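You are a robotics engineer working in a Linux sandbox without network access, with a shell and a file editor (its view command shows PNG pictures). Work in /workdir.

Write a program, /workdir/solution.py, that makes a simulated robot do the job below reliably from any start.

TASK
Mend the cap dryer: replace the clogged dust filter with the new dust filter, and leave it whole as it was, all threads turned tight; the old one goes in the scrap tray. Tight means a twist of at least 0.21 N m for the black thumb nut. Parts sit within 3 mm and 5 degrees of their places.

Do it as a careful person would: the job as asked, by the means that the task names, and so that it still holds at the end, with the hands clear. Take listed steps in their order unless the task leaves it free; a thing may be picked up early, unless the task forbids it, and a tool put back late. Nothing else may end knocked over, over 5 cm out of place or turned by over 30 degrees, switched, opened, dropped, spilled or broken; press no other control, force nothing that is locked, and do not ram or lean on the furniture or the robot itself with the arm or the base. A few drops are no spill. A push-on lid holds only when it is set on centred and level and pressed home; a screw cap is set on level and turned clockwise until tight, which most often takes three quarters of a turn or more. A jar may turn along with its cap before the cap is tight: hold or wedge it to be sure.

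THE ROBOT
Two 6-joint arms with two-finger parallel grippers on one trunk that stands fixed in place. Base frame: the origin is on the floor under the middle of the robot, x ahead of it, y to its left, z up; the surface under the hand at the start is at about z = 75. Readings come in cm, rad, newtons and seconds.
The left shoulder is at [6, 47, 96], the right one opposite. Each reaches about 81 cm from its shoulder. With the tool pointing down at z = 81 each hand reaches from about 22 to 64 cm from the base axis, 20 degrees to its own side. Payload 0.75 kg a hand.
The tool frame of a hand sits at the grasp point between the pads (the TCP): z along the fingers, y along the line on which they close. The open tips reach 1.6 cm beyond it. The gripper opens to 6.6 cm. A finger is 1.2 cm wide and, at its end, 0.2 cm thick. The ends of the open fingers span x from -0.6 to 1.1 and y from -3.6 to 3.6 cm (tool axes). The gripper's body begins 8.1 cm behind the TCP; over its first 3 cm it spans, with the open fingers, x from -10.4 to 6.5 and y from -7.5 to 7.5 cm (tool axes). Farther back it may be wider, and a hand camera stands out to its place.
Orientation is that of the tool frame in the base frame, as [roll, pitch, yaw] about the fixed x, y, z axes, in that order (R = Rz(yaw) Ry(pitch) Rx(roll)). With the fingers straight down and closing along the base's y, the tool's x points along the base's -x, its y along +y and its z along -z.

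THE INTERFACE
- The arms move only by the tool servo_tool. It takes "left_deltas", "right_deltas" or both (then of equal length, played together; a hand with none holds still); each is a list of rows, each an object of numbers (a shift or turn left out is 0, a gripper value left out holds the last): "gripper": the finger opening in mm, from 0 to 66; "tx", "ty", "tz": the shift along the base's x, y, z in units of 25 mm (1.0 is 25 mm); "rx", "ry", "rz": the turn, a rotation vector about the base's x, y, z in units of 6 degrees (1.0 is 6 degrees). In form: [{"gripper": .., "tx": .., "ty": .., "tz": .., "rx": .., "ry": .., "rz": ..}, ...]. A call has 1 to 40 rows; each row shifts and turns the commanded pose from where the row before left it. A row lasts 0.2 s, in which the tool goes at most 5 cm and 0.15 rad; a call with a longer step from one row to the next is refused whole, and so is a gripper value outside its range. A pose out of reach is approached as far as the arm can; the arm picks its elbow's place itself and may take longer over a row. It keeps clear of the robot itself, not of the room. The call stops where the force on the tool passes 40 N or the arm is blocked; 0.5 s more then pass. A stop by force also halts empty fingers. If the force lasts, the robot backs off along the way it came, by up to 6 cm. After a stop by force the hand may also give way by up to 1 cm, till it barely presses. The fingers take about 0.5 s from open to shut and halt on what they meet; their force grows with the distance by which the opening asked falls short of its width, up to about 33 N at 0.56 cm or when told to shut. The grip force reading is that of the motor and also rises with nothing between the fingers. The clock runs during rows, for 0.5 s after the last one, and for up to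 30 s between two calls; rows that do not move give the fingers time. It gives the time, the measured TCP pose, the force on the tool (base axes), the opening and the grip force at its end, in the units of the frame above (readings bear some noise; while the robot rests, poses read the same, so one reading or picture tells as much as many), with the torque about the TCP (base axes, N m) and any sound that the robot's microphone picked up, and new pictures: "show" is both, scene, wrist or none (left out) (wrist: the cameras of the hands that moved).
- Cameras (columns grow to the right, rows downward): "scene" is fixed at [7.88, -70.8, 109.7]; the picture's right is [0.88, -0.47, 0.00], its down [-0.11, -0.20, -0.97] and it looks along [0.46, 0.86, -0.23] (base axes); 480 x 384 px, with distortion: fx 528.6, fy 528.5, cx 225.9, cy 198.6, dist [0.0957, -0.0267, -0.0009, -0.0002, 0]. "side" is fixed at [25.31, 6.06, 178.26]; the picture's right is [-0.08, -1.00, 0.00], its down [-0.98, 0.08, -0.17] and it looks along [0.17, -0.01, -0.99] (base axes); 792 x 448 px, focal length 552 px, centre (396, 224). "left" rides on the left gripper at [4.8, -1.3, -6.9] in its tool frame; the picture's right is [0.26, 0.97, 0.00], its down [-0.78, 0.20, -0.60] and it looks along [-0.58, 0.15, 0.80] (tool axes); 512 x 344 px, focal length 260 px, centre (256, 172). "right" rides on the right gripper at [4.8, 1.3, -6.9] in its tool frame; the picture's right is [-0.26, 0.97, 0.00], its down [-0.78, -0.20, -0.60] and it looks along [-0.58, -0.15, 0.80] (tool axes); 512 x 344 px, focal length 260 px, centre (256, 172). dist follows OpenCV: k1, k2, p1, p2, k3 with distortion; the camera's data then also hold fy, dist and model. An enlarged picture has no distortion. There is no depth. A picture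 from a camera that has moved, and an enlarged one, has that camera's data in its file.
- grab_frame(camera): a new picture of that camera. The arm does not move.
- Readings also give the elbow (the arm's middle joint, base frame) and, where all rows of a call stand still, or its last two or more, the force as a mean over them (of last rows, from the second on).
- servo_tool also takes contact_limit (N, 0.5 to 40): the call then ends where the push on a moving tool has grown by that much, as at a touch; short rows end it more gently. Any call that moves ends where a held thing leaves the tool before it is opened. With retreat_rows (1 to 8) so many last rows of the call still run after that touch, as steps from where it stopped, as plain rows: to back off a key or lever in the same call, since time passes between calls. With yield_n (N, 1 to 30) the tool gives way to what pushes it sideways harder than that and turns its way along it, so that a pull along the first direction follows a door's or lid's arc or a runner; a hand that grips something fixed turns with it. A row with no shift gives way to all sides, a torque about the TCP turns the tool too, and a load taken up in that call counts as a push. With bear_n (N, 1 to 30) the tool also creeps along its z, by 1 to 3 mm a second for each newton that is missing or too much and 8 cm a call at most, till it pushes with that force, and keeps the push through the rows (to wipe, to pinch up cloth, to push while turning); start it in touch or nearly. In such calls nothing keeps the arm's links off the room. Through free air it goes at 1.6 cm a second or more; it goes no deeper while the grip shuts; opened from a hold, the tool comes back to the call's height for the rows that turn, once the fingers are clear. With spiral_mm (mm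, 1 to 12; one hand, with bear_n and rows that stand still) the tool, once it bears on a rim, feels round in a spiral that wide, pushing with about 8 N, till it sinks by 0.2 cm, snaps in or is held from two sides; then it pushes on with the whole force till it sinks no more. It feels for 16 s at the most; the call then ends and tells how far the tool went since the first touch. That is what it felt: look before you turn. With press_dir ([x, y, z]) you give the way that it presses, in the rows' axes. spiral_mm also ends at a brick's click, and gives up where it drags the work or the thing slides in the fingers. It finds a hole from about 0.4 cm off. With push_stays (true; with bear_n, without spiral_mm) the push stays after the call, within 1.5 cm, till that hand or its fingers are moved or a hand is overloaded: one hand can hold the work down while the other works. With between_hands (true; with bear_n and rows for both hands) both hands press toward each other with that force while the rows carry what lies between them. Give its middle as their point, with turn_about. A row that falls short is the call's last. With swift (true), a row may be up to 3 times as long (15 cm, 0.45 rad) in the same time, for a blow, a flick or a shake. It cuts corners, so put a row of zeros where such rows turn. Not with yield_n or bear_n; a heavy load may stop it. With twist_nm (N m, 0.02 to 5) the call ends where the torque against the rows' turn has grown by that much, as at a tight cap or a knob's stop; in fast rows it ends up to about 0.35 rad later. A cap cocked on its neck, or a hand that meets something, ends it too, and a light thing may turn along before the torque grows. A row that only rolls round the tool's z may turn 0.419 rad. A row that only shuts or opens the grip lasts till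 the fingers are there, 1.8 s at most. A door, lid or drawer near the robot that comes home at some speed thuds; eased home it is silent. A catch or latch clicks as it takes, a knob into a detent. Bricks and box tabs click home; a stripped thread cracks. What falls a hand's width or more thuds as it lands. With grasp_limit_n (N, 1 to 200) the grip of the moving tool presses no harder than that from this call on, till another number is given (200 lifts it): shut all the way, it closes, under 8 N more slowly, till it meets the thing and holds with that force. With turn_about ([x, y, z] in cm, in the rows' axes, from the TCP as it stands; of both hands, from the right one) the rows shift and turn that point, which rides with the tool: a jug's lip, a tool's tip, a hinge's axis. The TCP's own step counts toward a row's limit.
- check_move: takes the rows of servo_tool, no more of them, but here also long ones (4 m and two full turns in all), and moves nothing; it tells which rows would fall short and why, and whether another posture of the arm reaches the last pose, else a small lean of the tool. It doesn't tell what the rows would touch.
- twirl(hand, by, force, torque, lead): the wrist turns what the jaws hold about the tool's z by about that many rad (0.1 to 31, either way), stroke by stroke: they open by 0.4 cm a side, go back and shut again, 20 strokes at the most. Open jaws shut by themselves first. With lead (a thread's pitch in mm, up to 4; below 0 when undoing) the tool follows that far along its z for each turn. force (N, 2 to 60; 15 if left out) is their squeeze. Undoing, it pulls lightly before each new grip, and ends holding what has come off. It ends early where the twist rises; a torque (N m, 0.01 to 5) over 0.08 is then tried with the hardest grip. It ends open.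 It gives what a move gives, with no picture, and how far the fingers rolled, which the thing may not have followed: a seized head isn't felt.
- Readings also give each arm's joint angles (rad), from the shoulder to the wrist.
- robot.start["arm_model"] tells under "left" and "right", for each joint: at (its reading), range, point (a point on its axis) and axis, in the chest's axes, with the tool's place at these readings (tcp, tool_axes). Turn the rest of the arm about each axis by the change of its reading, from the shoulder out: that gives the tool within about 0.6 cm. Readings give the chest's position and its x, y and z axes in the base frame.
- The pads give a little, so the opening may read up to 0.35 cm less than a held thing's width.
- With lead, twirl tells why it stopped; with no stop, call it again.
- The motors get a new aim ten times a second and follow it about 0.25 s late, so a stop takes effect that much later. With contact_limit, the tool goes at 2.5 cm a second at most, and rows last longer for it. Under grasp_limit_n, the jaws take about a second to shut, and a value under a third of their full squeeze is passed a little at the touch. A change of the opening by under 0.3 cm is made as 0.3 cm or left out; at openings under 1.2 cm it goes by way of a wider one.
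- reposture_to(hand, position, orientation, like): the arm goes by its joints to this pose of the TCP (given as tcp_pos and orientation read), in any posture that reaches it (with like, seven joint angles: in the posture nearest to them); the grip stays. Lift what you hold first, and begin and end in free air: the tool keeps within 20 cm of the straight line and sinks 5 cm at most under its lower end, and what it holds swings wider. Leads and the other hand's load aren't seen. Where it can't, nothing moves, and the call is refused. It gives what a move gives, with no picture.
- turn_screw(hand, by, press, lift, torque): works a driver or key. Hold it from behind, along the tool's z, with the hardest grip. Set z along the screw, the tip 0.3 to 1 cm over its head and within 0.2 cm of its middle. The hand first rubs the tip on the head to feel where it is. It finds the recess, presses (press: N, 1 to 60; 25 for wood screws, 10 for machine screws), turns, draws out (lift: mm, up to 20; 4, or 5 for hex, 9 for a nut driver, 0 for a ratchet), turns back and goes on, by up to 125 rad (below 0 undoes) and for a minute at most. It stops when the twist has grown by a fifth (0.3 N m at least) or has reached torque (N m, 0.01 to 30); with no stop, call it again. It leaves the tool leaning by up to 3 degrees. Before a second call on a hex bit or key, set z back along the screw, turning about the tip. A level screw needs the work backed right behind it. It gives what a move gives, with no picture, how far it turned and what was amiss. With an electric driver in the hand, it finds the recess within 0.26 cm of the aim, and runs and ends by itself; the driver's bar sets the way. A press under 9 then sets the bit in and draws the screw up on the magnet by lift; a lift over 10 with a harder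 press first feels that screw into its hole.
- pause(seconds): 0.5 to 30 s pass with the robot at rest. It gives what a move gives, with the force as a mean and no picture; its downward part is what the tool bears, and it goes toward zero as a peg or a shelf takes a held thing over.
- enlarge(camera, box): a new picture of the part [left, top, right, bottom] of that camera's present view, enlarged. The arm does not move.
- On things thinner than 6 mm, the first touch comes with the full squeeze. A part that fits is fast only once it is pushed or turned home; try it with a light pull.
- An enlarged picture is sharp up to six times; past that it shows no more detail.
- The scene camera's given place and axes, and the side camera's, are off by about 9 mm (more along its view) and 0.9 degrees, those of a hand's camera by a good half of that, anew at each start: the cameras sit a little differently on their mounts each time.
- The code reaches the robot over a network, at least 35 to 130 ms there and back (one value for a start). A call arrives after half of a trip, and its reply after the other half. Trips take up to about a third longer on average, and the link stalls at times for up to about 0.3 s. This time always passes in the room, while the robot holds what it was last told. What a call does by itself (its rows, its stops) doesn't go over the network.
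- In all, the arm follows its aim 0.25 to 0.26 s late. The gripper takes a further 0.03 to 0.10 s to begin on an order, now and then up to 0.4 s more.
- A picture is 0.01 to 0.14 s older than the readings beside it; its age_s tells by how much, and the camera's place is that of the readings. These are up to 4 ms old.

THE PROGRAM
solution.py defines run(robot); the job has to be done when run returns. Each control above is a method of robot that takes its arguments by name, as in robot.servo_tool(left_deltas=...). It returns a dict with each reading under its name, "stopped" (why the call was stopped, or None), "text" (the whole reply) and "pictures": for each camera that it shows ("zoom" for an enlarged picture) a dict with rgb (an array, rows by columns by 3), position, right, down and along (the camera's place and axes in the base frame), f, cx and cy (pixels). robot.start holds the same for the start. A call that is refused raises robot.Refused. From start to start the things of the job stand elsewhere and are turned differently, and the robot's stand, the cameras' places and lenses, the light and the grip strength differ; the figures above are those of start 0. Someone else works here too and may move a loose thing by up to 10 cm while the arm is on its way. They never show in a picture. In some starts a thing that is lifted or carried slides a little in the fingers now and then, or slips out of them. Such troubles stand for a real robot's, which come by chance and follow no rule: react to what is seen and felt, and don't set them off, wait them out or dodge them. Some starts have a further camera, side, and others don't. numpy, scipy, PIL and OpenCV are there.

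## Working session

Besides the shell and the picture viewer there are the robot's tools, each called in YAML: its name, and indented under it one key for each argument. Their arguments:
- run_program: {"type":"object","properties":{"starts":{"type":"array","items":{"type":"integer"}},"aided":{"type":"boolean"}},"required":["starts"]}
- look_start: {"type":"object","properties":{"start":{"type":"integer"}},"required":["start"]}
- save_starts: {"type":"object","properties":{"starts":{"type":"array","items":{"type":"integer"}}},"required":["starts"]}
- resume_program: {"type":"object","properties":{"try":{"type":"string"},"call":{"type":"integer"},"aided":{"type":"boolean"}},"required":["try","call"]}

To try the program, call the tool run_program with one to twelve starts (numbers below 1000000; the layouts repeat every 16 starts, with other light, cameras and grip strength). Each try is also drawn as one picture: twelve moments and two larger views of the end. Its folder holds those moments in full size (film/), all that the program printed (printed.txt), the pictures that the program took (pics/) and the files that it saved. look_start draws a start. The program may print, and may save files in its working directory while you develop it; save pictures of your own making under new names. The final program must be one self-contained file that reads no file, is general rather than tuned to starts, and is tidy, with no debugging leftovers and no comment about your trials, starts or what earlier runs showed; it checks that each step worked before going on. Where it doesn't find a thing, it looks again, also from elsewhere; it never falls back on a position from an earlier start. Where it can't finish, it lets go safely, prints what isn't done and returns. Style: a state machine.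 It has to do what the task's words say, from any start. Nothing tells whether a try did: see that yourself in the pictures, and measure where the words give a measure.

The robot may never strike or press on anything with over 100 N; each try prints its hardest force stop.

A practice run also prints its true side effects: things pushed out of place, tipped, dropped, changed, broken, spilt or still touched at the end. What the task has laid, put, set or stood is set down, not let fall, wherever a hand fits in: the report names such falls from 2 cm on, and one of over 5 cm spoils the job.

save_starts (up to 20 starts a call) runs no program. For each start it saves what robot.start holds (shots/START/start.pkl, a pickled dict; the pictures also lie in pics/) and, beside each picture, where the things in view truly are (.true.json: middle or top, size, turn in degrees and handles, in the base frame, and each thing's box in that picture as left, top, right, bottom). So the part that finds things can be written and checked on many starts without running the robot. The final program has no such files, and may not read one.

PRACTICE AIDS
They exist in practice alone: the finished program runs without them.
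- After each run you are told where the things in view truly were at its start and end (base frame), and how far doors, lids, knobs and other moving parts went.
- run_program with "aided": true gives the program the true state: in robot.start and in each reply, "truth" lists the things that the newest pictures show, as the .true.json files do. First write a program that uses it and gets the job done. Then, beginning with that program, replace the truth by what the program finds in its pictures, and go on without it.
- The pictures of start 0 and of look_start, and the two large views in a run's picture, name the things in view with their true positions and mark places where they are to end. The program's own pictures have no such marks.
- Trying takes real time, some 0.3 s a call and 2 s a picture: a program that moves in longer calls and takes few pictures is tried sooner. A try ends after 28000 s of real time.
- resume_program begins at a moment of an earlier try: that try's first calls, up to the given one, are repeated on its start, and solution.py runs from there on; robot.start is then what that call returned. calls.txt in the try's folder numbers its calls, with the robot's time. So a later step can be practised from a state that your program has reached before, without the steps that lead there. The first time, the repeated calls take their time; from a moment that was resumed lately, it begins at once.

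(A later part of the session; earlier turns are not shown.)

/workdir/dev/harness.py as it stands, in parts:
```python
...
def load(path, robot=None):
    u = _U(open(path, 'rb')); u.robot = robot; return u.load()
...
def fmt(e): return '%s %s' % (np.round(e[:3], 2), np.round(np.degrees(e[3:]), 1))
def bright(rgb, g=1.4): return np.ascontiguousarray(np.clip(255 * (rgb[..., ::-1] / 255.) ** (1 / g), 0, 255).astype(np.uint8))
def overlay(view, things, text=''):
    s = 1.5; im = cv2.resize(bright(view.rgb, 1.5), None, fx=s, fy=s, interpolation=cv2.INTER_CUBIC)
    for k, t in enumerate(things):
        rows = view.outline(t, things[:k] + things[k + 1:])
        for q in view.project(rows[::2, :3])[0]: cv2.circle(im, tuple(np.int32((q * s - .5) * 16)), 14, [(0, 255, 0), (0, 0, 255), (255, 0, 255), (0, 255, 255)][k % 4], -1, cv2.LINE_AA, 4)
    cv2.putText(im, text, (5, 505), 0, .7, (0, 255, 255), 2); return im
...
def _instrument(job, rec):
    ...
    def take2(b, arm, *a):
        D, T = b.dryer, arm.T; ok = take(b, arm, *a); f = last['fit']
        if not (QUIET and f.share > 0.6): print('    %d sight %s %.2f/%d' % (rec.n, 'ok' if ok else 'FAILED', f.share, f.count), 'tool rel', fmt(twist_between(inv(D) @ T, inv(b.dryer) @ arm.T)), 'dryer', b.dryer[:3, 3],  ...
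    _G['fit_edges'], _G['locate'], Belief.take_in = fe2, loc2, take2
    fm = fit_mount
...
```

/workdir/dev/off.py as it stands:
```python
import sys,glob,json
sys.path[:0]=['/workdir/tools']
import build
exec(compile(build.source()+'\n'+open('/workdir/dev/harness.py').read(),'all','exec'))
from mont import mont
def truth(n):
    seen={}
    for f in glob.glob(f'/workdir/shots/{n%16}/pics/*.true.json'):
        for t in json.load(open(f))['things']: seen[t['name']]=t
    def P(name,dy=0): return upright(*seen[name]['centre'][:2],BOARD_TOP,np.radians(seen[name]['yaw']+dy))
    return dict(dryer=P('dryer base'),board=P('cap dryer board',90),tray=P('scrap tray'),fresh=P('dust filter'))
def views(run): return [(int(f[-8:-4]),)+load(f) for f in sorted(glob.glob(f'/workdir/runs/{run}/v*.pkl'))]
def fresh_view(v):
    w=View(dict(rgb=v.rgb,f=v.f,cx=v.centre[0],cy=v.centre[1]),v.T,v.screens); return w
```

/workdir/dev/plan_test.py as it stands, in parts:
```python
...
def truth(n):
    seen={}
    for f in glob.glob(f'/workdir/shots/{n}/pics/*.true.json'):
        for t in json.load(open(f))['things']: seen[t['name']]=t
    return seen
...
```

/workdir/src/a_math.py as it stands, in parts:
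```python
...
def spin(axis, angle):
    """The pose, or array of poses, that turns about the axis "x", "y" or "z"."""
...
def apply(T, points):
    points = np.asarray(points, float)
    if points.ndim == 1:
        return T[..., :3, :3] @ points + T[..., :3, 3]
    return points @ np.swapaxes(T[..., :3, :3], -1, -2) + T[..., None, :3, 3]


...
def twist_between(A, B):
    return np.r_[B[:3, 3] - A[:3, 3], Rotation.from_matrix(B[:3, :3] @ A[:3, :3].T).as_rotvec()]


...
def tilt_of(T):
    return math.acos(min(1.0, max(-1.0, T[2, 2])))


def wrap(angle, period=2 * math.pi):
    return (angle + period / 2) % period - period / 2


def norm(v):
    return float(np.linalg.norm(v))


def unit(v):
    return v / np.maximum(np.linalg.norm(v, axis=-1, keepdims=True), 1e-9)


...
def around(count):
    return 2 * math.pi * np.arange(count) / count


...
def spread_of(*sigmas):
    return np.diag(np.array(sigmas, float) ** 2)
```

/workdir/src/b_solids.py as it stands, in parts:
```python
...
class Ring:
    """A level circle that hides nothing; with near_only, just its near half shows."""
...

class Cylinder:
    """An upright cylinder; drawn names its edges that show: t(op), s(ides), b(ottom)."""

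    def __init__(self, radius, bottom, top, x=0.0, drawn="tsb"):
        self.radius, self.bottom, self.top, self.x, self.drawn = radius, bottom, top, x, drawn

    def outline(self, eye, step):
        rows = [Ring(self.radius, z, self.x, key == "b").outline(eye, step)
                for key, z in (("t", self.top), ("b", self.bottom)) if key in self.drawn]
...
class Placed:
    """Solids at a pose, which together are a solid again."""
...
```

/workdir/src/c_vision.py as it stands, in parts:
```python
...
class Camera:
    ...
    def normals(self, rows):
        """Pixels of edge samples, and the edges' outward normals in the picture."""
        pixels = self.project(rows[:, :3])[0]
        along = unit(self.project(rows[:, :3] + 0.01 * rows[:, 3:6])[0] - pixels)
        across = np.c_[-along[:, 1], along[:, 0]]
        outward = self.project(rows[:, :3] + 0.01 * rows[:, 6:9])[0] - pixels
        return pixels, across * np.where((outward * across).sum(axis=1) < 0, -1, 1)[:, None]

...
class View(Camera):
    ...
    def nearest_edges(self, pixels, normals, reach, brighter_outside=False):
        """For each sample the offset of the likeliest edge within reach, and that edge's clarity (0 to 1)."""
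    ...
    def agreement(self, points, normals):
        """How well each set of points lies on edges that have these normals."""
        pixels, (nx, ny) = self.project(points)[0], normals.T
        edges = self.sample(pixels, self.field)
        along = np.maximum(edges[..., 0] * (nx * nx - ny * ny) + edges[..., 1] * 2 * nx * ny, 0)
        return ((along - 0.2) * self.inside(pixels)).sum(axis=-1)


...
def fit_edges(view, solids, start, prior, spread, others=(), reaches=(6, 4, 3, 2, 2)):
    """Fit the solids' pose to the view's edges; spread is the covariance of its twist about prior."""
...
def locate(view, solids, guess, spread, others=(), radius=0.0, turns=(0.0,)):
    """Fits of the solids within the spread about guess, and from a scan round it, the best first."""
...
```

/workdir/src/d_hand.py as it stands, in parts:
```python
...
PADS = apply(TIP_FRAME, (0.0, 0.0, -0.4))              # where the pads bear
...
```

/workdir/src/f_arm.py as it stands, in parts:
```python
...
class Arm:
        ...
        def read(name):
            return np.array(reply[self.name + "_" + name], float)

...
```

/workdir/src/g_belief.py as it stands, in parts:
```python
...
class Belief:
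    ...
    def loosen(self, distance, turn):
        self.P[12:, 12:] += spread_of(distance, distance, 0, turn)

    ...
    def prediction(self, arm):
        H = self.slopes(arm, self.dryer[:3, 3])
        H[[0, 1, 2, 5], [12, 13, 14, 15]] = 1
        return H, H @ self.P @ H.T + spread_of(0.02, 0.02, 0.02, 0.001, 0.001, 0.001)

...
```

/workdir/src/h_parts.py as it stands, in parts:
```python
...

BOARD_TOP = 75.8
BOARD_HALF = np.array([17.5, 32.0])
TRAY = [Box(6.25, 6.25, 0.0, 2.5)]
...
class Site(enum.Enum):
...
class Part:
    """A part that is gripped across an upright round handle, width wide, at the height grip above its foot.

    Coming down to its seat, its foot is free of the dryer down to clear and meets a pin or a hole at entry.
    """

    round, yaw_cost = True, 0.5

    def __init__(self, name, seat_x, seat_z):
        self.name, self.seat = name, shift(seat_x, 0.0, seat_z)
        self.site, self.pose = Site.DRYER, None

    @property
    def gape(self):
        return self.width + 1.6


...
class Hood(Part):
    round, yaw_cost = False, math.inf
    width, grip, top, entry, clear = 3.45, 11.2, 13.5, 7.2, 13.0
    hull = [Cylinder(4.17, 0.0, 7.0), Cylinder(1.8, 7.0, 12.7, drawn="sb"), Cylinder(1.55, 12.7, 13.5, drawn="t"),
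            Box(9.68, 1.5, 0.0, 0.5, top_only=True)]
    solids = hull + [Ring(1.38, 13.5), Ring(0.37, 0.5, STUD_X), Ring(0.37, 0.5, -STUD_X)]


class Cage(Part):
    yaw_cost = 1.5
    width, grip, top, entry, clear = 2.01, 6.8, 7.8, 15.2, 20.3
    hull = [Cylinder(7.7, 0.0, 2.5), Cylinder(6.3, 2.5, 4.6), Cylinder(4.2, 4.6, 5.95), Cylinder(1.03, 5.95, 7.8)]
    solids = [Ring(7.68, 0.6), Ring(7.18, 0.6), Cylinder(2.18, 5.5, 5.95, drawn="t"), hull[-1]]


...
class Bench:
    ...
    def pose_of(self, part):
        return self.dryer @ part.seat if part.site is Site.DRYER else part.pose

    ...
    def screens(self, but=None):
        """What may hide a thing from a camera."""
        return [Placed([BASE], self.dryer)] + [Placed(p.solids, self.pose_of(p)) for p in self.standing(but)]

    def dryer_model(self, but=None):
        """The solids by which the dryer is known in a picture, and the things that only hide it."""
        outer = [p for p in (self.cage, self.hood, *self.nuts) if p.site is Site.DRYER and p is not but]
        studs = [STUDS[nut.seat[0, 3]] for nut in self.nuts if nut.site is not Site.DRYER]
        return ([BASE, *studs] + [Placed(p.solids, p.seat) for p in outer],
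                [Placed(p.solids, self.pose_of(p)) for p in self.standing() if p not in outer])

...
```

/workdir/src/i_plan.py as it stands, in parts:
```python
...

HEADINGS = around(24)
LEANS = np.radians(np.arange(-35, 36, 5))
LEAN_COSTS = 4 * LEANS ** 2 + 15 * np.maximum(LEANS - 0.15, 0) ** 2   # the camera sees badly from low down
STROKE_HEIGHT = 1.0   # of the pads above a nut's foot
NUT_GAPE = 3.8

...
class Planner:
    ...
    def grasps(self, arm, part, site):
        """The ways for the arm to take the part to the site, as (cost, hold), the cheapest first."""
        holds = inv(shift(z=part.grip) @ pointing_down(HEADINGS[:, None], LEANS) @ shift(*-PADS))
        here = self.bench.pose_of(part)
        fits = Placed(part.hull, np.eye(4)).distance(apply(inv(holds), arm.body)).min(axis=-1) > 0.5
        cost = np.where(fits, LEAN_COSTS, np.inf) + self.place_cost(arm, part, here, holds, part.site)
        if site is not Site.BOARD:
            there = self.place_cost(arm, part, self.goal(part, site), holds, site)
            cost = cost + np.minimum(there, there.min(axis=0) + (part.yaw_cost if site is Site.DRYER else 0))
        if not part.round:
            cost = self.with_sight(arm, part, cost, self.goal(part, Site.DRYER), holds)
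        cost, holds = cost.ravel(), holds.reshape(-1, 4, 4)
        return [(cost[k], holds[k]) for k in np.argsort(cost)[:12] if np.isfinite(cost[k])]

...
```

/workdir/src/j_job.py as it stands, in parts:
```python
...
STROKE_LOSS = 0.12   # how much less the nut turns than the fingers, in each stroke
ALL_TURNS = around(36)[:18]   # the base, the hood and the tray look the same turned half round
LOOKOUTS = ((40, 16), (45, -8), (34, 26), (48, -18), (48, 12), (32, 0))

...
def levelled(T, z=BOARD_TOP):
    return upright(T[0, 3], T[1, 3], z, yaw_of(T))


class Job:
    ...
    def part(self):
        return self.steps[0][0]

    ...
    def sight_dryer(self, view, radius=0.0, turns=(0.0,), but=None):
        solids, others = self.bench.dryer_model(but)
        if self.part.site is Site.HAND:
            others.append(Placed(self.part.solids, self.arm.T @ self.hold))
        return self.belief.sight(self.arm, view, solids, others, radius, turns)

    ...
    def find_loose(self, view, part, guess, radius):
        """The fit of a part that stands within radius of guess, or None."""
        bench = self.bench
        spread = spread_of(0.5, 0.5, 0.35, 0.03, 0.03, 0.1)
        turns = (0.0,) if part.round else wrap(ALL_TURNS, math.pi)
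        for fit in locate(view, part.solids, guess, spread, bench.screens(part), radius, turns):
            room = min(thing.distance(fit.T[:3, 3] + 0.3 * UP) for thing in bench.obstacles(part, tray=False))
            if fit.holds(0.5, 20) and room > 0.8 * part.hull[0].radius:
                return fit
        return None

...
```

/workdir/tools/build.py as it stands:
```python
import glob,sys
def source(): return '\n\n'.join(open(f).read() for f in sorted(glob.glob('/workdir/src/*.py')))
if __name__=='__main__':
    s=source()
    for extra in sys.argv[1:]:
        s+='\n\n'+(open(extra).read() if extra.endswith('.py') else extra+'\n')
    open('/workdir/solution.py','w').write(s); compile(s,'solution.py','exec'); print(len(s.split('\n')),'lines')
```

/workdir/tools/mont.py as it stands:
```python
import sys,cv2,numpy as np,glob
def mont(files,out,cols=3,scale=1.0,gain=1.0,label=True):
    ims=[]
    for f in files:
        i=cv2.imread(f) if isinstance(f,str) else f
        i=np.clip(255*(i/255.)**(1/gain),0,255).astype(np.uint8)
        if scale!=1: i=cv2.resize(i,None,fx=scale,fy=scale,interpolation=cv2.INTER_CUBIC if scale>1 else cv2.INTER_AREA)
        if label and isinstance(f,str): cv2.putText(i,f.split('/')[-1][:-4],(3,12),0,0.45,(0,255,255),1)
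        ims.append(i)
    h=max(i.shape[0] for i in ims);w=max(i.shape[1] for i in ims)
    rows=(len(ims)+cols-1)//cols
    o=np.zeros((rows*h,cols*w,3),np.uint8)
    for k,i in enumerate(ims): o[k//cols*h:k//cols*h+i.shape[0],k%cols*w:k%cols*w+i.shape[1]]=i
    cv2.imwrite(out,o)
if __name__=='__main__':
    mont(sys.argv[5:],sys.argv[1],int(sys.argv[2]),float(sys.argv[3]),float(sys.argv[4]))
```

run_program:
  starts: [4,3]
  aided: true

```text
start 4: the program ran to its end; ended at 268 s after 122 calls; force stops 0; side effects: none; picture: runs/033_start4/film.png
truly, at the start (base frame, cm): dryer base middle [34.0, 10.4, 81.5], turned -103.0 degrees; dust filter middle [29.4, 32.5, 77.0], turned 156.0 degrees; air hood middle [34.0, 10.4, 88.0], turned -103.0 degrees; dome cage middle [34.0, 10.4, 93.1], turned -103.0 degrees; black thumb nut middle [35.9, 18.4, 82.5], turned -103.0 degrees; black thumb nut middle [32.2, 2.4, 82.5], turned -103.0 degrees; dryer scrap top [46.4, -11.9, 76.2], turned -90.0 degrees; cap dryer board middle [36.6, 12.6, 75.4], turned -90.0 degrees; scrap tray middle [46.4, -11.9, 77.0], turned -90.0 degrees; cap dryer leaflet middle [70.8, 7.0, 88.3], turned -91.0 degrees; box lid middle [51.3, 60.8, 85.0], turned -88.0 degrees
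truly, at the end (base frame, cm): dryer base middle [34.0, 10.4, 81.5], turned -103.0 degrees; dust filter middle [29.4, 32.5, 77.0], turned 156.0 degrees; air hood middle [34.0, 10.4, 88.0], turned -103.0 degrees; dome cage middle [43.8, 34.6, 79.7], turned -135.0 degrees; black thumb nut middle [35.9, 18.4, 82.5], turned -103.0 degrees; black thumb nut middle [32.2, 2.4, 82.5], turned -103.0 degrees; dryer scrap top [46.4, -11.9, 76.2], turned -90.0 degrees; cap dryer board middle [36.6, 12.6, 75.4], turned -90.0 degrees; scrap tray middle [46.4, -11.9, 77.0], turned -90.0 degrees; cap dryer leaflet middle [70.8, 7.0, 88.3], turned -91.0 degrees; lint roller roll middle [47.2, -50.7, 77.6], turned to 0.0 degrees (shut 0.0, open 360.0); cap brush middle [45.9, -32.8, 76.6], turned -62.0 degrees; lint roller middle [46.5, -55.8, 77.6], turned 82.0 degrees
truly, parts that move: lint roller roll turns from 0 (shut) to 360 (open) degrees: 0 at the start, 0 to 0 on the way, 0 at the end
75 t=144 real=108 RECOVER first thumb nut !!!!!! the first thumb nut doesn't show on its stud
90 t=184 real=145 RECOVER first thumb nut !!!!!! the first thumb nut doesn't show on its stud
106 t=224 real=185 RECOVER first thumb nut !!!!!! the first thumb nut doesn't show on its stud
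122 t=268 real=228 RECOVER first thumb nut !!!!!! the first thumb nut doesn't show on its stud
    see_nut failed 0.7272727272727273
122 t=268 real=228 RECOVER first thumb nut !!!!!! the first thumb nut doesn't show on its stud

start 3: the program ran to its end; ended at 260 s after 123 calls; force stops 0; side effects: none; picture: runs/033_start3/film.png
truly, at the start (base frame, cm): dryer base middle [36.7, -8.9, 81.5], turned -98.0 degrees; dust filter middle [36.0, 21.9, 77.0], turned 78.0 degrees; air hood middle [36.7, -8.9, 88.0], turned -98.0 degrees; dome cage middle [36.7, -8.9, 93.1], turned -98.0 degrees; black thumb nut middle [37.8, -0.8, 82.5], turned -98.0 degrees; black thumb nut middle [35.5, -17.0, 82.5], turned -98.0 degrees; dryer scrap top [53.5, -27.2, 76.2], turned -89.0 degrees; cap dryer board middle [43.1, -2.8, 75.4], turned -89.0 degrees; scrap tray middle [53.5, -27.2, 77.0], turned -89.0 degrees; cap brush middle [50.9, -47.8, 76.6], turned -62.0 degrees; cap dryer leaflet middle [76.0, 1.5, 88.3], turned -84.0 degrees
truly, at the end (base frame, cm): dryer base middle [36.7, -8.9, 81.5], turned -98.0 degrees; dust filter middle [36.1, 21.9, 77.0], turned 78.0 degrees; air hood middle [36.7, -8.9, 88.0], turned -98.0 degrees; dome cage middle [48.8, 11.6, 79.7], turned -150.0 degrees; black thumb nut middle [37.8, -0.8, 82.5], turned -98.0 degrees; black thumb nut middle [35.5, -17.0, 82.5], turned -98.0 degrees; dryer scrap top [53.5, -27.2, 76.2], turned -89.0 degrees; cap dryer board middle [43.1, -2.8, 75.4], turned -89.0 degrees; scrap tray middle [53.5, -27.2, 77.0], turned -89.0 degrees; cap brush middle [50.9, -47.8, 76.6], turned -62.0 degrees; box lid middle [56.3, 45.8, 85.0], turned -88.0 degrees; baseball cap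 middle [59.4, 45.5, 82.4], its own corners [[46.5, 53.4, 78.8], [46.5, 39.1, 77.7], [67.3, 38.0, 81.0], [67.0, 51.6, 83.2]], 71% lying open; baseball cap middle [57.2, 46.4, 79.9], its own corners [[42.3, 53.0, 76.5], [43.3, 38.0, 76.3], [64.3, 38.8, 76.5], [70.0, 55.7, 81.2]], 68% lying open; storage box middle [56.3, 45.8, 80.0], turned -88.0 degrees; cap dryer leaflet middle [76.0, 1.5, 88.3], turned -84.0 degrees
truly, parts that move: lint roller roll turns from 0 (shut) to 360 (open) degrees: 0 at the start, 0 to 0 on the way, 0 at the end
78 t=163 real=105 RECOVER first thumb nut !!!!!! the first thumb nut doesn't show on its stud
93 t=195 real=135 RECOVER first thumb nut !!!!!! the first thumb nut doesn't show on its stud
108 t=227 real=166 RECOVER first thumb nut !!!!!! the first thumb nut doesn't show on its stud
123 t=260 real=198 RECOVER first thumb nut !!!!!! the first thumb nut doesn't show on its stud
    see_nut failed 0.8461538461538461
123 t=260 real=198 RECOVER first thumb nut !!!!!! the first thumb nut doesn't show on its stud
```

```bash
cd /workdir; cut -c1-190 runs/033_start4/log.txt | sed 's/ off \[.*//' | sed -n '20,60p'; cat > dev/t4.py <<'EOF'
exec(open('/workdir/dev/off.py').read())
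for a in sys.argv[2:]:
    v,job=load(f'/workdir/runs/{sys.argv[1]}/v{int(a):04d}.pkl'); nut,b=job.part,job.bench
    job.belief.loosen(0.2,0.02)
    S=job.belief.prediction(job.arm)[1]
    sol,oth=b.dryer_model(nut)
    f=locate(v,sol,b.dryer,S,oth)[0]; print(a,f.share,f.count,fmt(twist_between(b.dryer,f.T)))
    print(job.sight_dryer(v,1.2,but=nut))
EOF
python3 dev/t4.py 033_start4 75 90;python3 dev/t4.py 033_start3 78; rm -f v/m.png; python3 tools/mont.py v/m.png 2 0.9 1.0 runs/033_start4/o0075.jpg runs/033_start3/o0078.jpg
```

```text
    37 sight ok 0.64/134 tool rel [-0.    0.01 -0.  ] [ 0.  0. -0.] dryer [33.88 10.29 75.78] 77.3
37 t=78 real=52 GRASP dome cage 
    41 sight ok 0.59/119 tool rel [0.02 0.   0.01] [-0.  0.  0.] dryer [33.88 10.3  75.76] 77.3
45 t=89 real=58 LIFT dome cage 
    49 inspect_hold 0.53/105 [-0.02 -0.06  0.02] [-0.3 -0.  -0. ] at [34.21 10.17 96.51] tilt 0.8 0.5s
    49 inspect_hold 0.41/69 [ 0.1  -0.32 -0.24] [-1.8 -0.5  0.1] at [34.03 10.86 96.32] tilt 6.4 0.4s
    49 inspect_hold 0.42/81 [-0.38  0.87 -0.32] [8.4 4.1 0.1] at [34.14 10.14 96.25] tilt 0.9 0.4s
    49 inspect_hold 0.31/51 [ 0.13 -0.98 -0.64] [-5.9 -0.7  1.8] at [33.77 11.13 96.15] tilt 11.0 0.4s
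    49 inspect_hold 0.47/85 [-0.53  1.77 -0.8 ] [18.1  6.3  0.3] at [34.27 10.11 95.99] tilt 1.6 0.4s
    49 inspect_hold 0.28/52 [-0.34 -0.31 -0.21] [-1.   1.1  6.1] at [32.94 12.99 97.09] tilt 27.7 0.5s
    49 inspect_hold 0.22/44 [-0.81  2.41 -0.24] [18.3  4.9  1.1] at [34.35  9.57 97.09] tilt 10.2 0.4s
49 t=94 real=64 CARRY dome cage 
52 t=105 real=70 SET_DOWN dome cage 
    54 inspect_hold 0.50/100 [-0.    0.02 -0.04] [-0.  0. -0.] at [43.27 34.54 78.23] tilt 0.2 0.5s
    54 inspect_hold 0.52/103 [-0.26 -0.94 -0.11] [-8.3  2.3  0. ] at [43.27 34.54 78.23] tilt 0.2 0.4s
    54 inspect_hold 0.36/68 [ 0.27  1.2  -0.38] [11.7 -2.2  0.4] at [43.28 34.76 77.97] tilt 3.3 0.4s
    54 inspect_hold 0.39/68 [-0.68 -1.36 -0.44] [-11.4   5.6   1.9] at [43.11 35.07 78.12] tilt 5.3 0.4s
    54 inspect_hold 0.39/71 [ 0.55  2.12 -0.62] [20.5 -3.8  0.6] at [43.3  34.74 77.95] tilt 3.8 0.4s
    54 inspect_hold 0.27/50 [-0.63 -0.32 -0.36] [-2.4  2.3  6.6] at [43.49 37.28 78.72] tilt 25.7 0.5s
    54 inspect_hold 0.25/52 [ 0.33  1.73 -0.01] [12.4 -3.4  0. ] at [42.76 33.16 79.09] tilt 15.9 0.4s
    bear 3.0 None t: 111.8
    bear 3.0 None t: 114.0
    pressed [ 0.07 -0.   -0.72] [ 0.  -0.2  0.1] part in dryer [25.79 -4.22 -0.02] F [ 0.3 -1.   7.7] 4.3s
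57 t=114 real=80 RELEASE dome cage 
    62 find_loose 0.72/150 [-0.16  0.04 -0.06] [ 0.1 -0.1 -0. ] at [43.52 34.57 75.74] tilt 0.1 0.5s
62 t=118 real=84 CHOOSE dome cage [([43.8, 34.6, 79.7], -135.0, 0), ([34.0, 10.4, 81.5], -103.0, 0)]
62 t=118 real=84 CHOOSE first thumb nut [([35.9, 18.4, 82.5], -103.0, 0), ([32.2, 2.4, 82.5], -103.0, 0), ([34.0, 10.4, 81.5], -103.0, 0)]
62 t=118 real=84 UNSCREW first thumb nut 
    strokes left lean 8 sweep 1.05
    67 sight ok 0.78/119 tool rel [ 0.09 -0.01  0.06] [ 0.1 -0.1  0. ] dryer [33.85 10.29 75.76] 77.2
    70 sight ok 0.84/126 tool rel [ 0.01  0.02 -0.04] [-0.1 -0.   0. ] dryer [33.9  10.25 75.74] 77.3
    see_nut failed 0.7272727272727273
75 t=144 real=108 RECOVER first thumb nut !!!!!! the first thumb nut doesn't show on its stud
77 t=149 real=109 SEARCH first thumb nut 
    80 sight ok 0.87/120 tool rel [-0.01 -0.04 -0.07] [ 0.2  0.2 -0.2] dryer [33.88 10.21 75.75] 77.3
    80 sits_right 0.73/38 [-0.02  0.02 -0.  ] [ 0.   0.3 -0. ] at [32.05  2.23 81.75] tilt 0.3 0.2s
80 t=154 real=119 CHOOSE first thumb nut [([35.9, 18.4, 82.5], -103.0, 0), ([32.2, 2.4, 82.5], -103.0, 0), ([34.0, 10.4, 81.5], -103.0, 0)]
80 t=154 real=119 UNSCREW first thumb nut 
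    strokes left lean 8 sweep 1.05
    83 sight ok 0.83/125 tool rel [-0.    0.01  0.11] [ 0.1 -0.1 -0.3] dryer [33.86 10.23 75.75] 77.3
    86 sight ok 0.79/120 tool rel [ 0.01  0.04 -0.02] [ 0.  -0.   0.1] dryer [33.85 10.26 75.72] 77.4
75 0.9629629629629629 78 [ 0.01 -0.03  0.03] [-0.   0.  -0.1]
True
90 0.9878048780487805 81 [-0.02 -0.04  0.02] [-0.   0.1 -0.1]
True
78 0.8253968253968254 52 [ 0.01 -0.    0.01] [0.  0.1 0. ]
True
```

View /workdir/v/m.png

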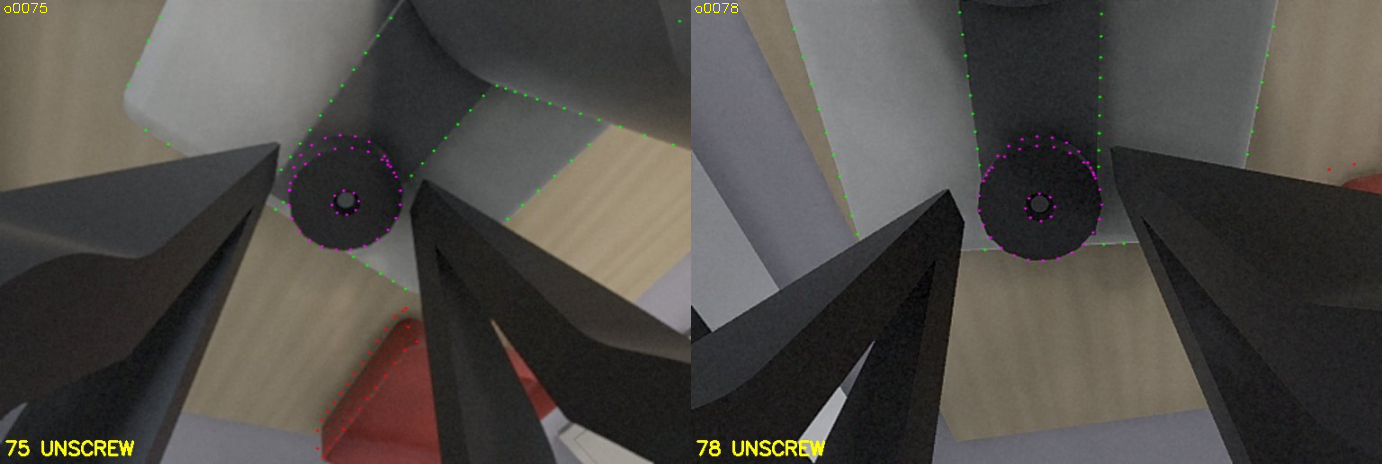

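```bash
cd /workdir; python3 - <<'EOF'
p='dev/harness.py'; s=open(p).read()
s=s.replace("np.degrees(arm.offsets).round(1)); return ok","np.degrees(arm.offsets).round(1))\n        return ok")
open(p,'w').write(s)
p='src/b_solids.py'; s=open(p).read()
s=s.replace('''class Cylinder:''','''class Ribs:
    """So many round rods about the z axis, each through the (radius, z) corners; they hide nothing."""

    def __init__(self, count, first, corners, radius):
        corners = apply(spin("z", first + around(count)), np.insert(np.array(corners, float), 1, 0.0, axis=1))
        self.starts, self.ways = corners[:, :-1].reshape(-1, 3), np.diff(corners, axis=1).reshape(-1, 3)
        self.radius = radius

    def outline(self, eye, step):
        count = math.ceil(np.linalg.norm(self.ways, axis=1).mean() / (2 * step))
        points = np.vstack([self.starts + (k + 0.5) / count * self.ways for k in range(count)])
        along = np.tile(unit(self.ways), (count, 1))
        out = unit(np.cross(along, eye - points))
        return np.vstack([np.c_[points + side * self.radius * out, along, side * out] for side in (-1, 1)])

    def hides(self, eye, points, grow):
        return np.zeros(len(points), bool)


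class Cylinder:''')
open(p,'w').write(s)
EOF
cat > dev/ribfit.py <<'EOF'
exec(open('/workdir/dev/off.py').read())
from scipy.optimize import minimize
data=[]
for run in ('033_start4','033_start3','029_start4'):
    for n,v,job in views(run):
        c=job.bench.cage
        if c.site is Site.DRYER and job.bench.dryer is not None and n>20:
            f=fit_edges(v,c.solids,job.bench.pose_of(c),job.bench.pose_of(c),spread_of(.1,.1,.1,.005,.005,.0001))
            data.append((run,n,v,f.T)); print(run,n,f.share)
def ribs(p,N):
    R,z0,H,r,first,a1=p
    a=np.linspace(0,a1,N+1)
    return Ribs(12,first,np.c_[R*np.cos(a),z0+H*np.sin(a)],r)
def score(p,N):
    s=0;k=0
    for run,n,v,T in data:
        rows=v.outline(Placed([ribs(p,N),Cage.solids[2],Cage.solids[3]],T)); px,nm=v.normals(rows)
        s+=v.agreement(rows[None,:,:3],nm)[0]/len(rows)
    return s/len(data)
for first in np.radians(np.arange(0,30,2.5)): print(np.degrees(first),score([7.43,0.6,5.3,.22,first,1.3],5))
EOF
python3 dev/ribfit.py
```

```text
033_start4 25 0.6938775510204082
033_start4 30 0.75
033_start4 34 0.6813725490196079
033_start4 37 0.680952380952381
033_start4 41 0.5753424657534246
033_start3 29 0.3146551724137931
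033_start3 33 0.11666666666666667
033_start3 36 0.0
033_start3 39 0.7468354430379747
033_start3 42 0.78099173553719
033_start3 47 0.7427536231884058
029_start4 34 0.7135678391959799
029_start4 37 0.6872037914691943
029_start4 41 0.5779816513761468Traceback (most recent call last):
  File "/workdir/dev/ribfit.py", line 20, in <module>
    for first in np.radians(np.arange(0,30,2.5)): print(np.degrees(first),score([7.43,0.6,5.3,.22,first,1.3],5))
                                                                          ~~~~~^^^^^^^^^^^^^^^^^^^^^^^^^^^^^^^^
  File "/workdir/dev/ribfit.py", line 18, in score
    s+=v.agreement(rows[None,:,:3],nm)[0]/len(rows)
       ~~~~~~~~~~~^^^^^^^^^^^^^^^^^^^^
  File "all", line 403, in agreement
  File "all", line 379, in sample
cv2.error: OpenCV(4.12.0) /io/opencv/modules/imgproc/src/imgwarp.cpp:1703: error: (-215:Assertion failed) !_map1.empty() in function 'remap'
```

```bash
cd /workdir; sed -i "s/data.append((run,n,v,f.T)); print(run,n,f.share)/data+=[(run,n,v,f.T)]*(f.share>0.55)/" dev/ribfit.py; python3 dev/ribfit.py
```

```text
0.0 0.4411890319805607
2.5 0.20266771524858343
5.0 0.14606578062740952
7.499999999999999 0.09695443216591247
10.0 0.05285324012985717
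12.5 0.017746257206820257
14.999999999999998 0.007147049714570764
17.5 0.026090549787040954
20.0 0.05575529358445237
22.5 0.09340958980645343
25.0 0.14318443762172894
27.5 0.20220620209790968
```

```bash
cd /workdir; sed -i '$d' dev/ribfit.py; cat >> dev/ribfit.py <<'EOF'
best={}
for N in (4,5,6,7,8):
    r=minimize(lambda p:-score([p[0],p[1],p[2],p[3],0.0,p[4]],N),[7.43,0.6,5.3,.22,1.3],method='Nelder-Mead',options=dict(maxfev=250,initial_simplex=np.array([7.43,0.6,5.3,.22,1.3])+np.vstack([np.zeros(5),np.diag([.15,.3,.3,.04,.08])])))
    print(N,r.fun,r.x); best[N]=r
N=min(best,key=lambda k:best[k].fun); p=best[N].x
ims=[overlay(v,[Placed([ribs([*p[:4],0,p[4]],N)]+Cage.solids,T)]) for run,n,v,T in (data[1],data[4],data[6],data[7])]
cv2.imwrite('/workdir/v/m.png',np.vstack([np.hstack(ims[:2]),np.hstack(ims[2:])]))
EOF
python3 dev/ribfit.py
```

```text
4 -0.4543782428525611 [7.41 0.57 5.36 0.23 1.34]
5 -0.46301060128771937 [7.38 0.52 5.4  0.23 1.35]
6 -0.4594353549222108 [7.34 0.6  5.33 0.23 1.33]
7 -0.46259615045875063 [7.37 0.55 5.34 0.22 1.36]
8 -0.4613434354728993 [7.34 0.48 5.45 0.23 1.34]
```

View /workdir/v/m.png

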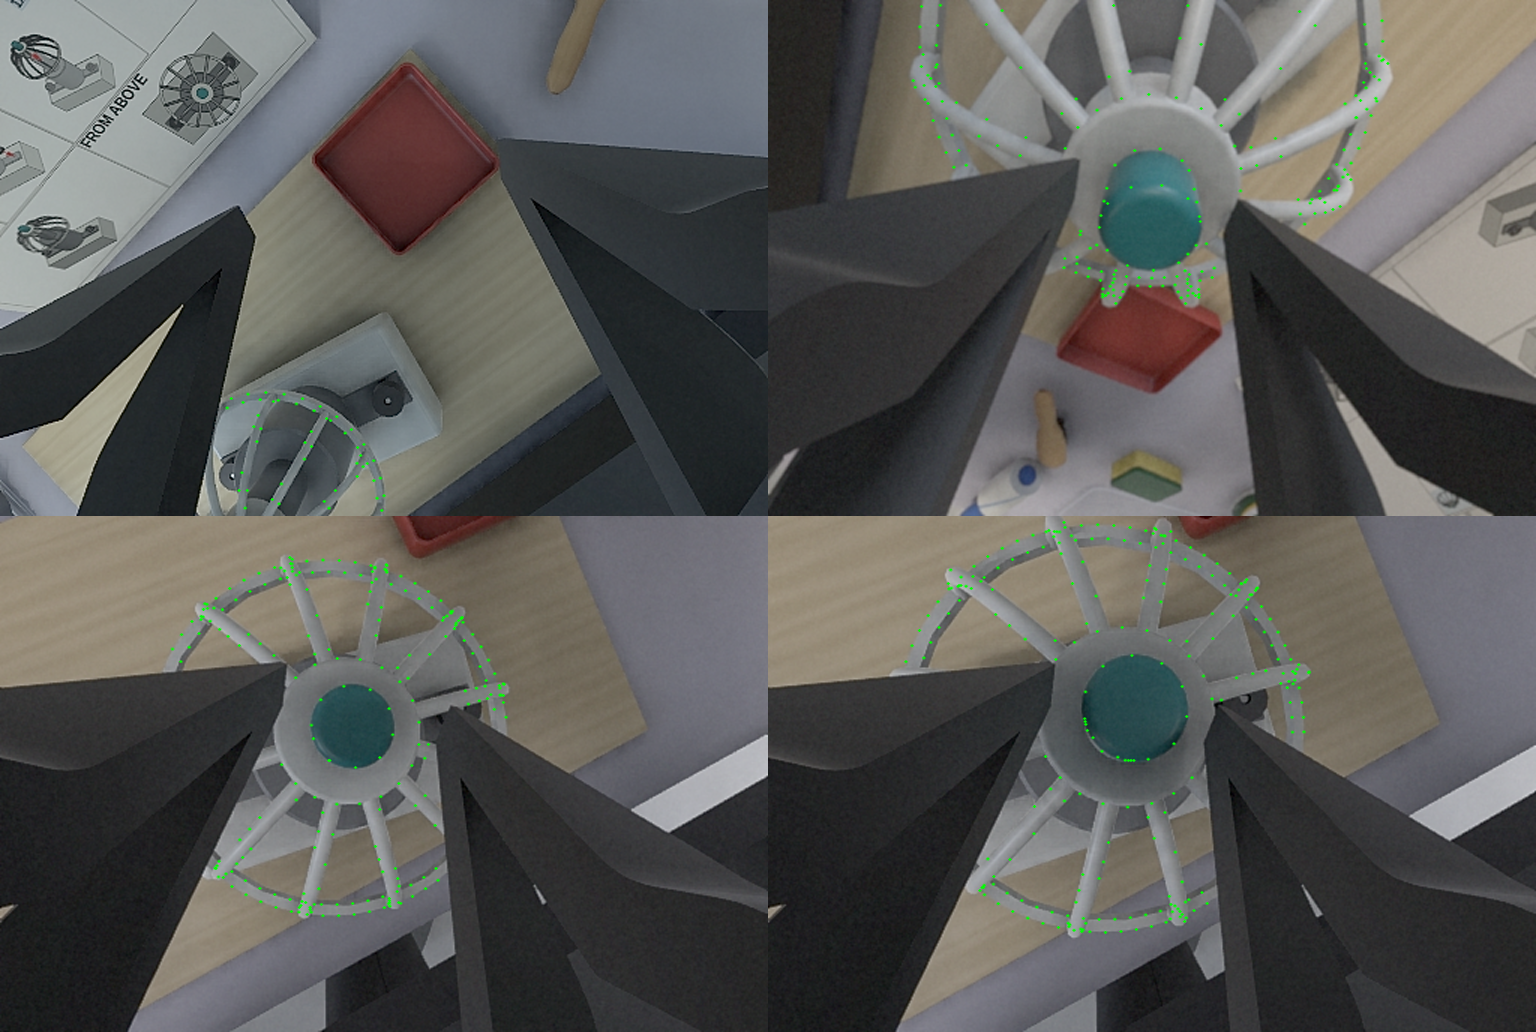

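```bash
cd /workdir; python3 - <<'EOF'
import json,glob,numpy as np
for n in range(16):
    seen={}
    for f in glob.glob(f'/workdir/shots/{n}/pics/*.true.json'):
        for t in json.load(open(f))['things']: seen[t['name']]=t
    print(n,seen['dome cage']['yaw'],seen['dryer base']['yaw'],end='; ')
a=np.linspace(0,1.34,6); print(np.c_[7.4*np.cos(a),.55+5.37*np.sin(a)].round(2).tolist())
p='src/h_parts.py'; s=open(p).read()
s=s.replace('''    round, yaw_cost = True, 0.5
''','''    round, yaw_cost = True, 0.5
    turns = (0.0,)   # at which to look for it when it may have been moved
''')
s=s.replace('''    round, yaw_cost = False, math.inf
''','''    round, yaw_cost, turns = False, math.inf, wrap(HALF_ROUND, math.pi)
''')
s=s.replace('''    yaw_cost = 1.5
''','''    yaw_cost, turns = np.tile((1.5, math.inf), 12), np.radians([0, -7.5, 7.5, 15])
''')
s=s.replace('''    solids = [Ring(7.68, 0.6), Ring(7.18, 0.6), Cylinder(2.18, 5.5, 5.95, drawn="t"), hull[-1]]''','''    solids = [Ring(7.68, 0.6), Ring(7.18, 0.6), Cylinder(2.18, 5.5, 5.95, drawn="t"), hull[-1],
              Ribs(12, [(7.4, 0.55), (7.14, 1.97), (6.36, 3.29), (5.13, 4.42), (3.54, 5.27), (1.69, 5.78)], 0.23)]''')
s=s.replace('''BOARD_TOP = 75.8
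''','''HEADINGS = around(24)
HALF_ROUND = around(36)[:18]   # the base and the hood look the same turned half round

BOARD_TOP = 75.8
''')
s=s.replace('''meets a pin or a hole at entry.
''','''meets a pin or a hole at entry.
    yaw_cost is that of seating it turned to another of the HEADINGS than it came with.
''')
open(p,'w').write(s)
p='src/b_solids.py'; s=open(p).read()
s=s.replace("def __init__(self, count, first, corners, radius):","def __init__(self, count, corners, radius):").replace('spin("z", first + around(count))','spin("z", around(count))')
open(p,'w').write(s)
p='src/i_plan.py'; s=open(p).read()
s=s.replace("HEADINGS = around(24)\n","")
s=s.replace("there.min(axis=0) + (part.yaw_cost if site is Site.DRYER else 0))","there.min(axis=0) + (np.min(part.yaw_cost) if site is Site.DRYER else 0))")
open(p,'w').write(s)
p='src/j_job.py'; s=open(p).read()
s=s.replace("ALL_TURNS = around(36)[:18]   # the base, the hood and the tray look the same turned half round\n","")
s=s.replace("        turns = (0.0,) if part.round else wrap(ALL_TURNS, math.pi)\n","").replace("bench.screens(part), radius, turns):","bench.screens(part), radius, part.turns):")
s=s.replace("ALL_TURNS","HALF_ROUND")
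open(p,'w').write(s)
EOF
cat > dev/t5.py <<'EOF'
exec(open('/workdir/dev/off.py').read())
import time
for run in sys.argv[1:]:
  for n,v,job in views(run):
    c=job.bench.cage; t=time.process_time()
    if job.part is not c or job.bench.dryer is None: continue
    if c.site is Site.HAND:
        held=job.arm.T@job.hold
        across=job.arm.T[:3,1]; swing = np.r_[np.cross(across, held[:3, 3] - apply(job.arm.T, PADS)), across]
        spread = spread_of(0.25, 0.25, 0.25, 0.02, 0.02, 0.06) + np.outer(swing, swing) * 0.12 ** 2
        f=locate(v,c.solids,held,spread,radius=0.8)[0]; print(run,n,'hand %.2f/%d'%(f.share,f.count),fmt(twist_between(held,f.T)),'tilt %.1f'%np.degrees(tilt_of(f.T)),'%.1fs'%(time.process_time()-t))
    elif c.site is Site.BOARD:
        f=job.find_loose(v,c,levelled(c.pose),3.5); print(run,n,'board %.2f/%d'%(f.share,f.count),fmt(twist_between(c.pose,f.T)),'%.1fs'%(time.process_time()-t))
    else:
        sol,oth=job.bench.dryer_model(); S=job.belief.prediction(job.arm)[1]
        f=locate(v,sol,job.bench.dryer,S,oth)[0]; print(run,n,'dryer %.2f/%d'%(f.share,f.count),fmt(twist_between(job.bench.dryer,f.T)),'%.1fs'%(time.process_time()-t))
EOF
python3 dev/t5.py 033_start4 033_start3 030_start3; cat dev/t2.py
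```

```text
0 -51.0 -51.0; 1 -84.0 -84.0; 2 -88.0 -88.0; 3 -98.0 -98.0; 4 -103.0 -103.0; 5 -134.0 -134.0; 6 -95.0 -95.0; 7 -94.0 -94.0; 8 -90.0 -90.0; 9 -127.0 -127.0; 10 -44.0 -44.0; 11 -113.0 -113.0; 12 -128.0 -128.0; 13 -61.0 -61.0; 14 -86.0 -86.0; 15 -101.0 -101.0; [[7.4, 0.55], [7.14, 1.97], [6.36, 3.29], [5.13, 4.42], [3.54, 5.27], [1.69, 5.78]]
033_start4 15 dryer 0.67/396 [-0.13 -0.17  0.06] [-0.   0.2  0.4] 0.9s
033_start4 25 dryer 0.67/429 [ 0.43 -0.4  -0.09] [-0.5 -0.7  0.7] 0.9s
033_start4 30 dryer 0.76/180 [-0.14  0.15  0.04] [ 0.   0.2 -0.2] 0.6s
033_start4 34 dryer 0.59/215 [-0.08 -0.01  0.06] [-0.1  0.2  0. ] 0.8s
033_start4 37 dryer 0.61/207 [0.03 0.01 0.  ] [ 0. -0.  0.] 0.9s
033_start4 41 dryer 0.57/182 [-0.01 -0.01 -0.01] [ 0.  0. -0.] 1.0s
033_start4 49 hand 0.56/197 [-0.02 -0.06  0.02] [-0.3  0.1 -0.2] tilt 0.8 0.9s
033_start4 54 hand 0.59/209 [-0.    0.01 -0.02] [ 0.2 -0.   0.1] tilt 0.1 0.9s
033_start4 62 board 0.72/292 [-0.16  0.04  0.  ] [ 0.1 -0.  -0. ] 1.4s
033_start3 29 dryer 0.65/381 [-0.74 -0.04 -0.11] [-0.8  1.  -1. ] 1.3s
033_start3 33 dryer 0.68/415 [ 1.8   1.44 -0.07] [ 2.  -1.6  1.3] 1.0s
033_start3 36 dryer 0.91/31 [ 0.59  0.74 -0.55] [ 1.  -0.3  0.4] 0.2s
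033_start3 39 dryer 0.67/285 [-0.04 -0.32  0.13] [-0.3 -0.  -0.3] 0.6s
033_start3 42 dryer 0.67/262 [-0.03  0.06 -0.04] [ 0.1  0.1 -0.1] 0.7s
033_start3 47 dryer 0.64/253 [-0.01 -0.05  0.03] [-0.1 -0.  -0.1] 0.7s
033_start3 53 hand 0.61/267 [-0.03 -0.01  0.05] [-0.1  0.   0.2] tilt 0.1 0.8s
033_start3 58 hand 0.56/247 [-0.03 -0.1  -0.3 ] [-0.8  0.2 -1.1] tilt 1.0 0.8s
033_start3 66 board 0.76/353 [-0.04  0.09 -0.03] [ 0.5  0.2 -1.1] 1.3s
030_start3 29 dryer 0.67/400 [-0.69 -0.1  -0.1 ] [-0.9  1.  -1. ] 1.3s
030_start3 33 dryer 0.69/417 [ 1.81  1.37 -0.07] [ 2.  -1.6  1.4] 1.0s
030_start3 36 dryer 0.97/31 [ 0.55  0.64 -0.48] [ 0.9 -0.3  0.4] 0.2s
030_start3 39 dryer 0.56/106 [ 0.18 -0.3   0.14] [-0.3 -0.4 -0.1] 1.1s
030_start3 42 dryer 0.52/91 [ 0.02 -0.03 -0.04] [0.  0.  0.2] 1.0s
030_start3 46 dryer 0.52/126 [ 0.02  0.02 -0.03] [ 0.  -0.   0.1] 1.1s
030_start3 53 hand 0.52/194 [ 0.05 -0.26 -0.03] [-0.1 -0.2 -0.4] tilt 0.5 1.0s
030_start3 58 hand 0.45/169 [0.1  0.22 0.03] [ 1.3 -0.8  1.4] tilt 1.2 1.0s
030_start3 66 board 0.51/137 [-0.69  0.94  0.07] [ 0.2  0.8 -0. ] 1.5s
030_start3 71 board 0.77/369 [-0.61  1.05 -0.01] [ 0.2  0.4 -0.2] 1.1s
exec(open('/workdir/dev/off.py').read())
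TT=pickle.load(open('/workdir/v/true_tools.pkl','rb'))
for run in ('027_start4','027_start0','027_start3'):
    n=int(run.split('start')[1]); t=truth(n); D=t['dryer']; vs=[]
    for k,v,job in views(run):
        v=fresh_view(v); a=job.arm
        for x in job.arms: x.offsets=np.zeros(6); x.travel=np.zeros(6)
        job.belief.__init__(job.arms); a.place_view(v); rel=inv(D)@TT[run,k]
        def err():
            if job.bench.dryer is None: return 'none'
            E=job.bench.dryer@spin('z',np.pi*round((yaw_of(D)-yaw_of(job.bench.dryer))/np.pi))
            return fmt(twist_between(D,TT[run,k]@inv(a.T)@E))
        t0=time.time(); job.find_dryer(v); e1=err(); t1=time.time()-t0
        for x in job.arms: x.offsets=np.zeros(6)
        job.belief.__init__(job.arms); job.belief.dryer=D.copy(); job.belief.P[12:,12:]=spread_of(.4,.4,.2,.02); a.place_view(v)
        t0=time.time(); ok=job.sight_dryer(v,3.0)
        print(n,k,'find',e1,'%.1fs'%t1,' | sight',ok,err(),'%.1fs'%(time.time()-t0)); vs.append(v)
    t0=time.time(); B=job.find_board(vs[:4]); print('board',B is not None and fmt(twist_between(t['board'],B)),time.time()-t0)
    t0=time.time(); print('tray',job.find_tray(vs[:4],t['board'],34),fmt(twist_between(t['tray'],job.bench.tray)),time.time()-t0)
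    job.bench.fresh.site=None
    for v in vs[:6]:
        t0=time.time(); f=job.find_loose(v,job.bench.fresh,t['board'],32); print('  filter',f and ('%.2f/%d'%(f.share,f.count),(f.T-t['fresh'])[:3,3]),'%.1f'%(time.time()-t0))
```

```bash
cd /workdir; cat >> dev/off.py <<'EOF'
def diag(v,solids,T,others=(),s=1.5):
    im=cv2.resize(bright(v.rgb,1.5),None,fx=s,fy=s,interpolation=cv2.INTER_CUBIC)
    rows=v.outline(Placed(solids,T),others); px,nm=v.normals(rows); off,cl=v.nearest_edges(px,nm,2)
    for q,o,c in zip(px,off,cl):
        col=(0,255,0) if abs(o)<1 and c>.2 else (0,0,255) if c>.2 else (255,0,0)
        cv2.circle(im,tuple(np.int32((q*s-.5)*16)),22,col,-1,cv2.LINE_AA,4)
    return im
def sheet(ims,cols=2):
    ims=ims+[0*ims[0]]*(-len(ims)%cols)
    cv2.imwrite('/workdir/v/m.png',np.vstack([np.hstack(ims[k:k+cols]) for k in range(0,len(ims),cols)]))
EOF
cat > dev/t6.py <<'EOF'
exec(open('/workdir/dev/off.py').read())
ims=[]
for run,n in (('033_start4',49),('033_start3',58),('033_start4',41),('033_start3',47)):
    v,job=load(f'/workdir/runs/{run}/v{n:04d}.pkl'); c=job.bench.cage
    if c.site is Site.HAND:
        f=locate(v,c.solids,job.arm.T@job.hold,spread_of(.25,.25,.25,.02,.02,.06))[0]; ims.append(diag(v,c.solids,f.T))
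    else:
        sol,oth=job.bench.dryer_model(); f=locate(v,sol,job.bench.dryer,job.belief.prediction(job.arm)[1],oth)[0]; ims.append(diag(v,sol,f.T,oth))
    print(f.share,f.count)
sheet(ims)
EOF
python3 dev/t6.py
```

```text
0.5580736543909348 197
0.5444191343963554 239
0.5669781931464174 182
0.6372795969773299 253
```

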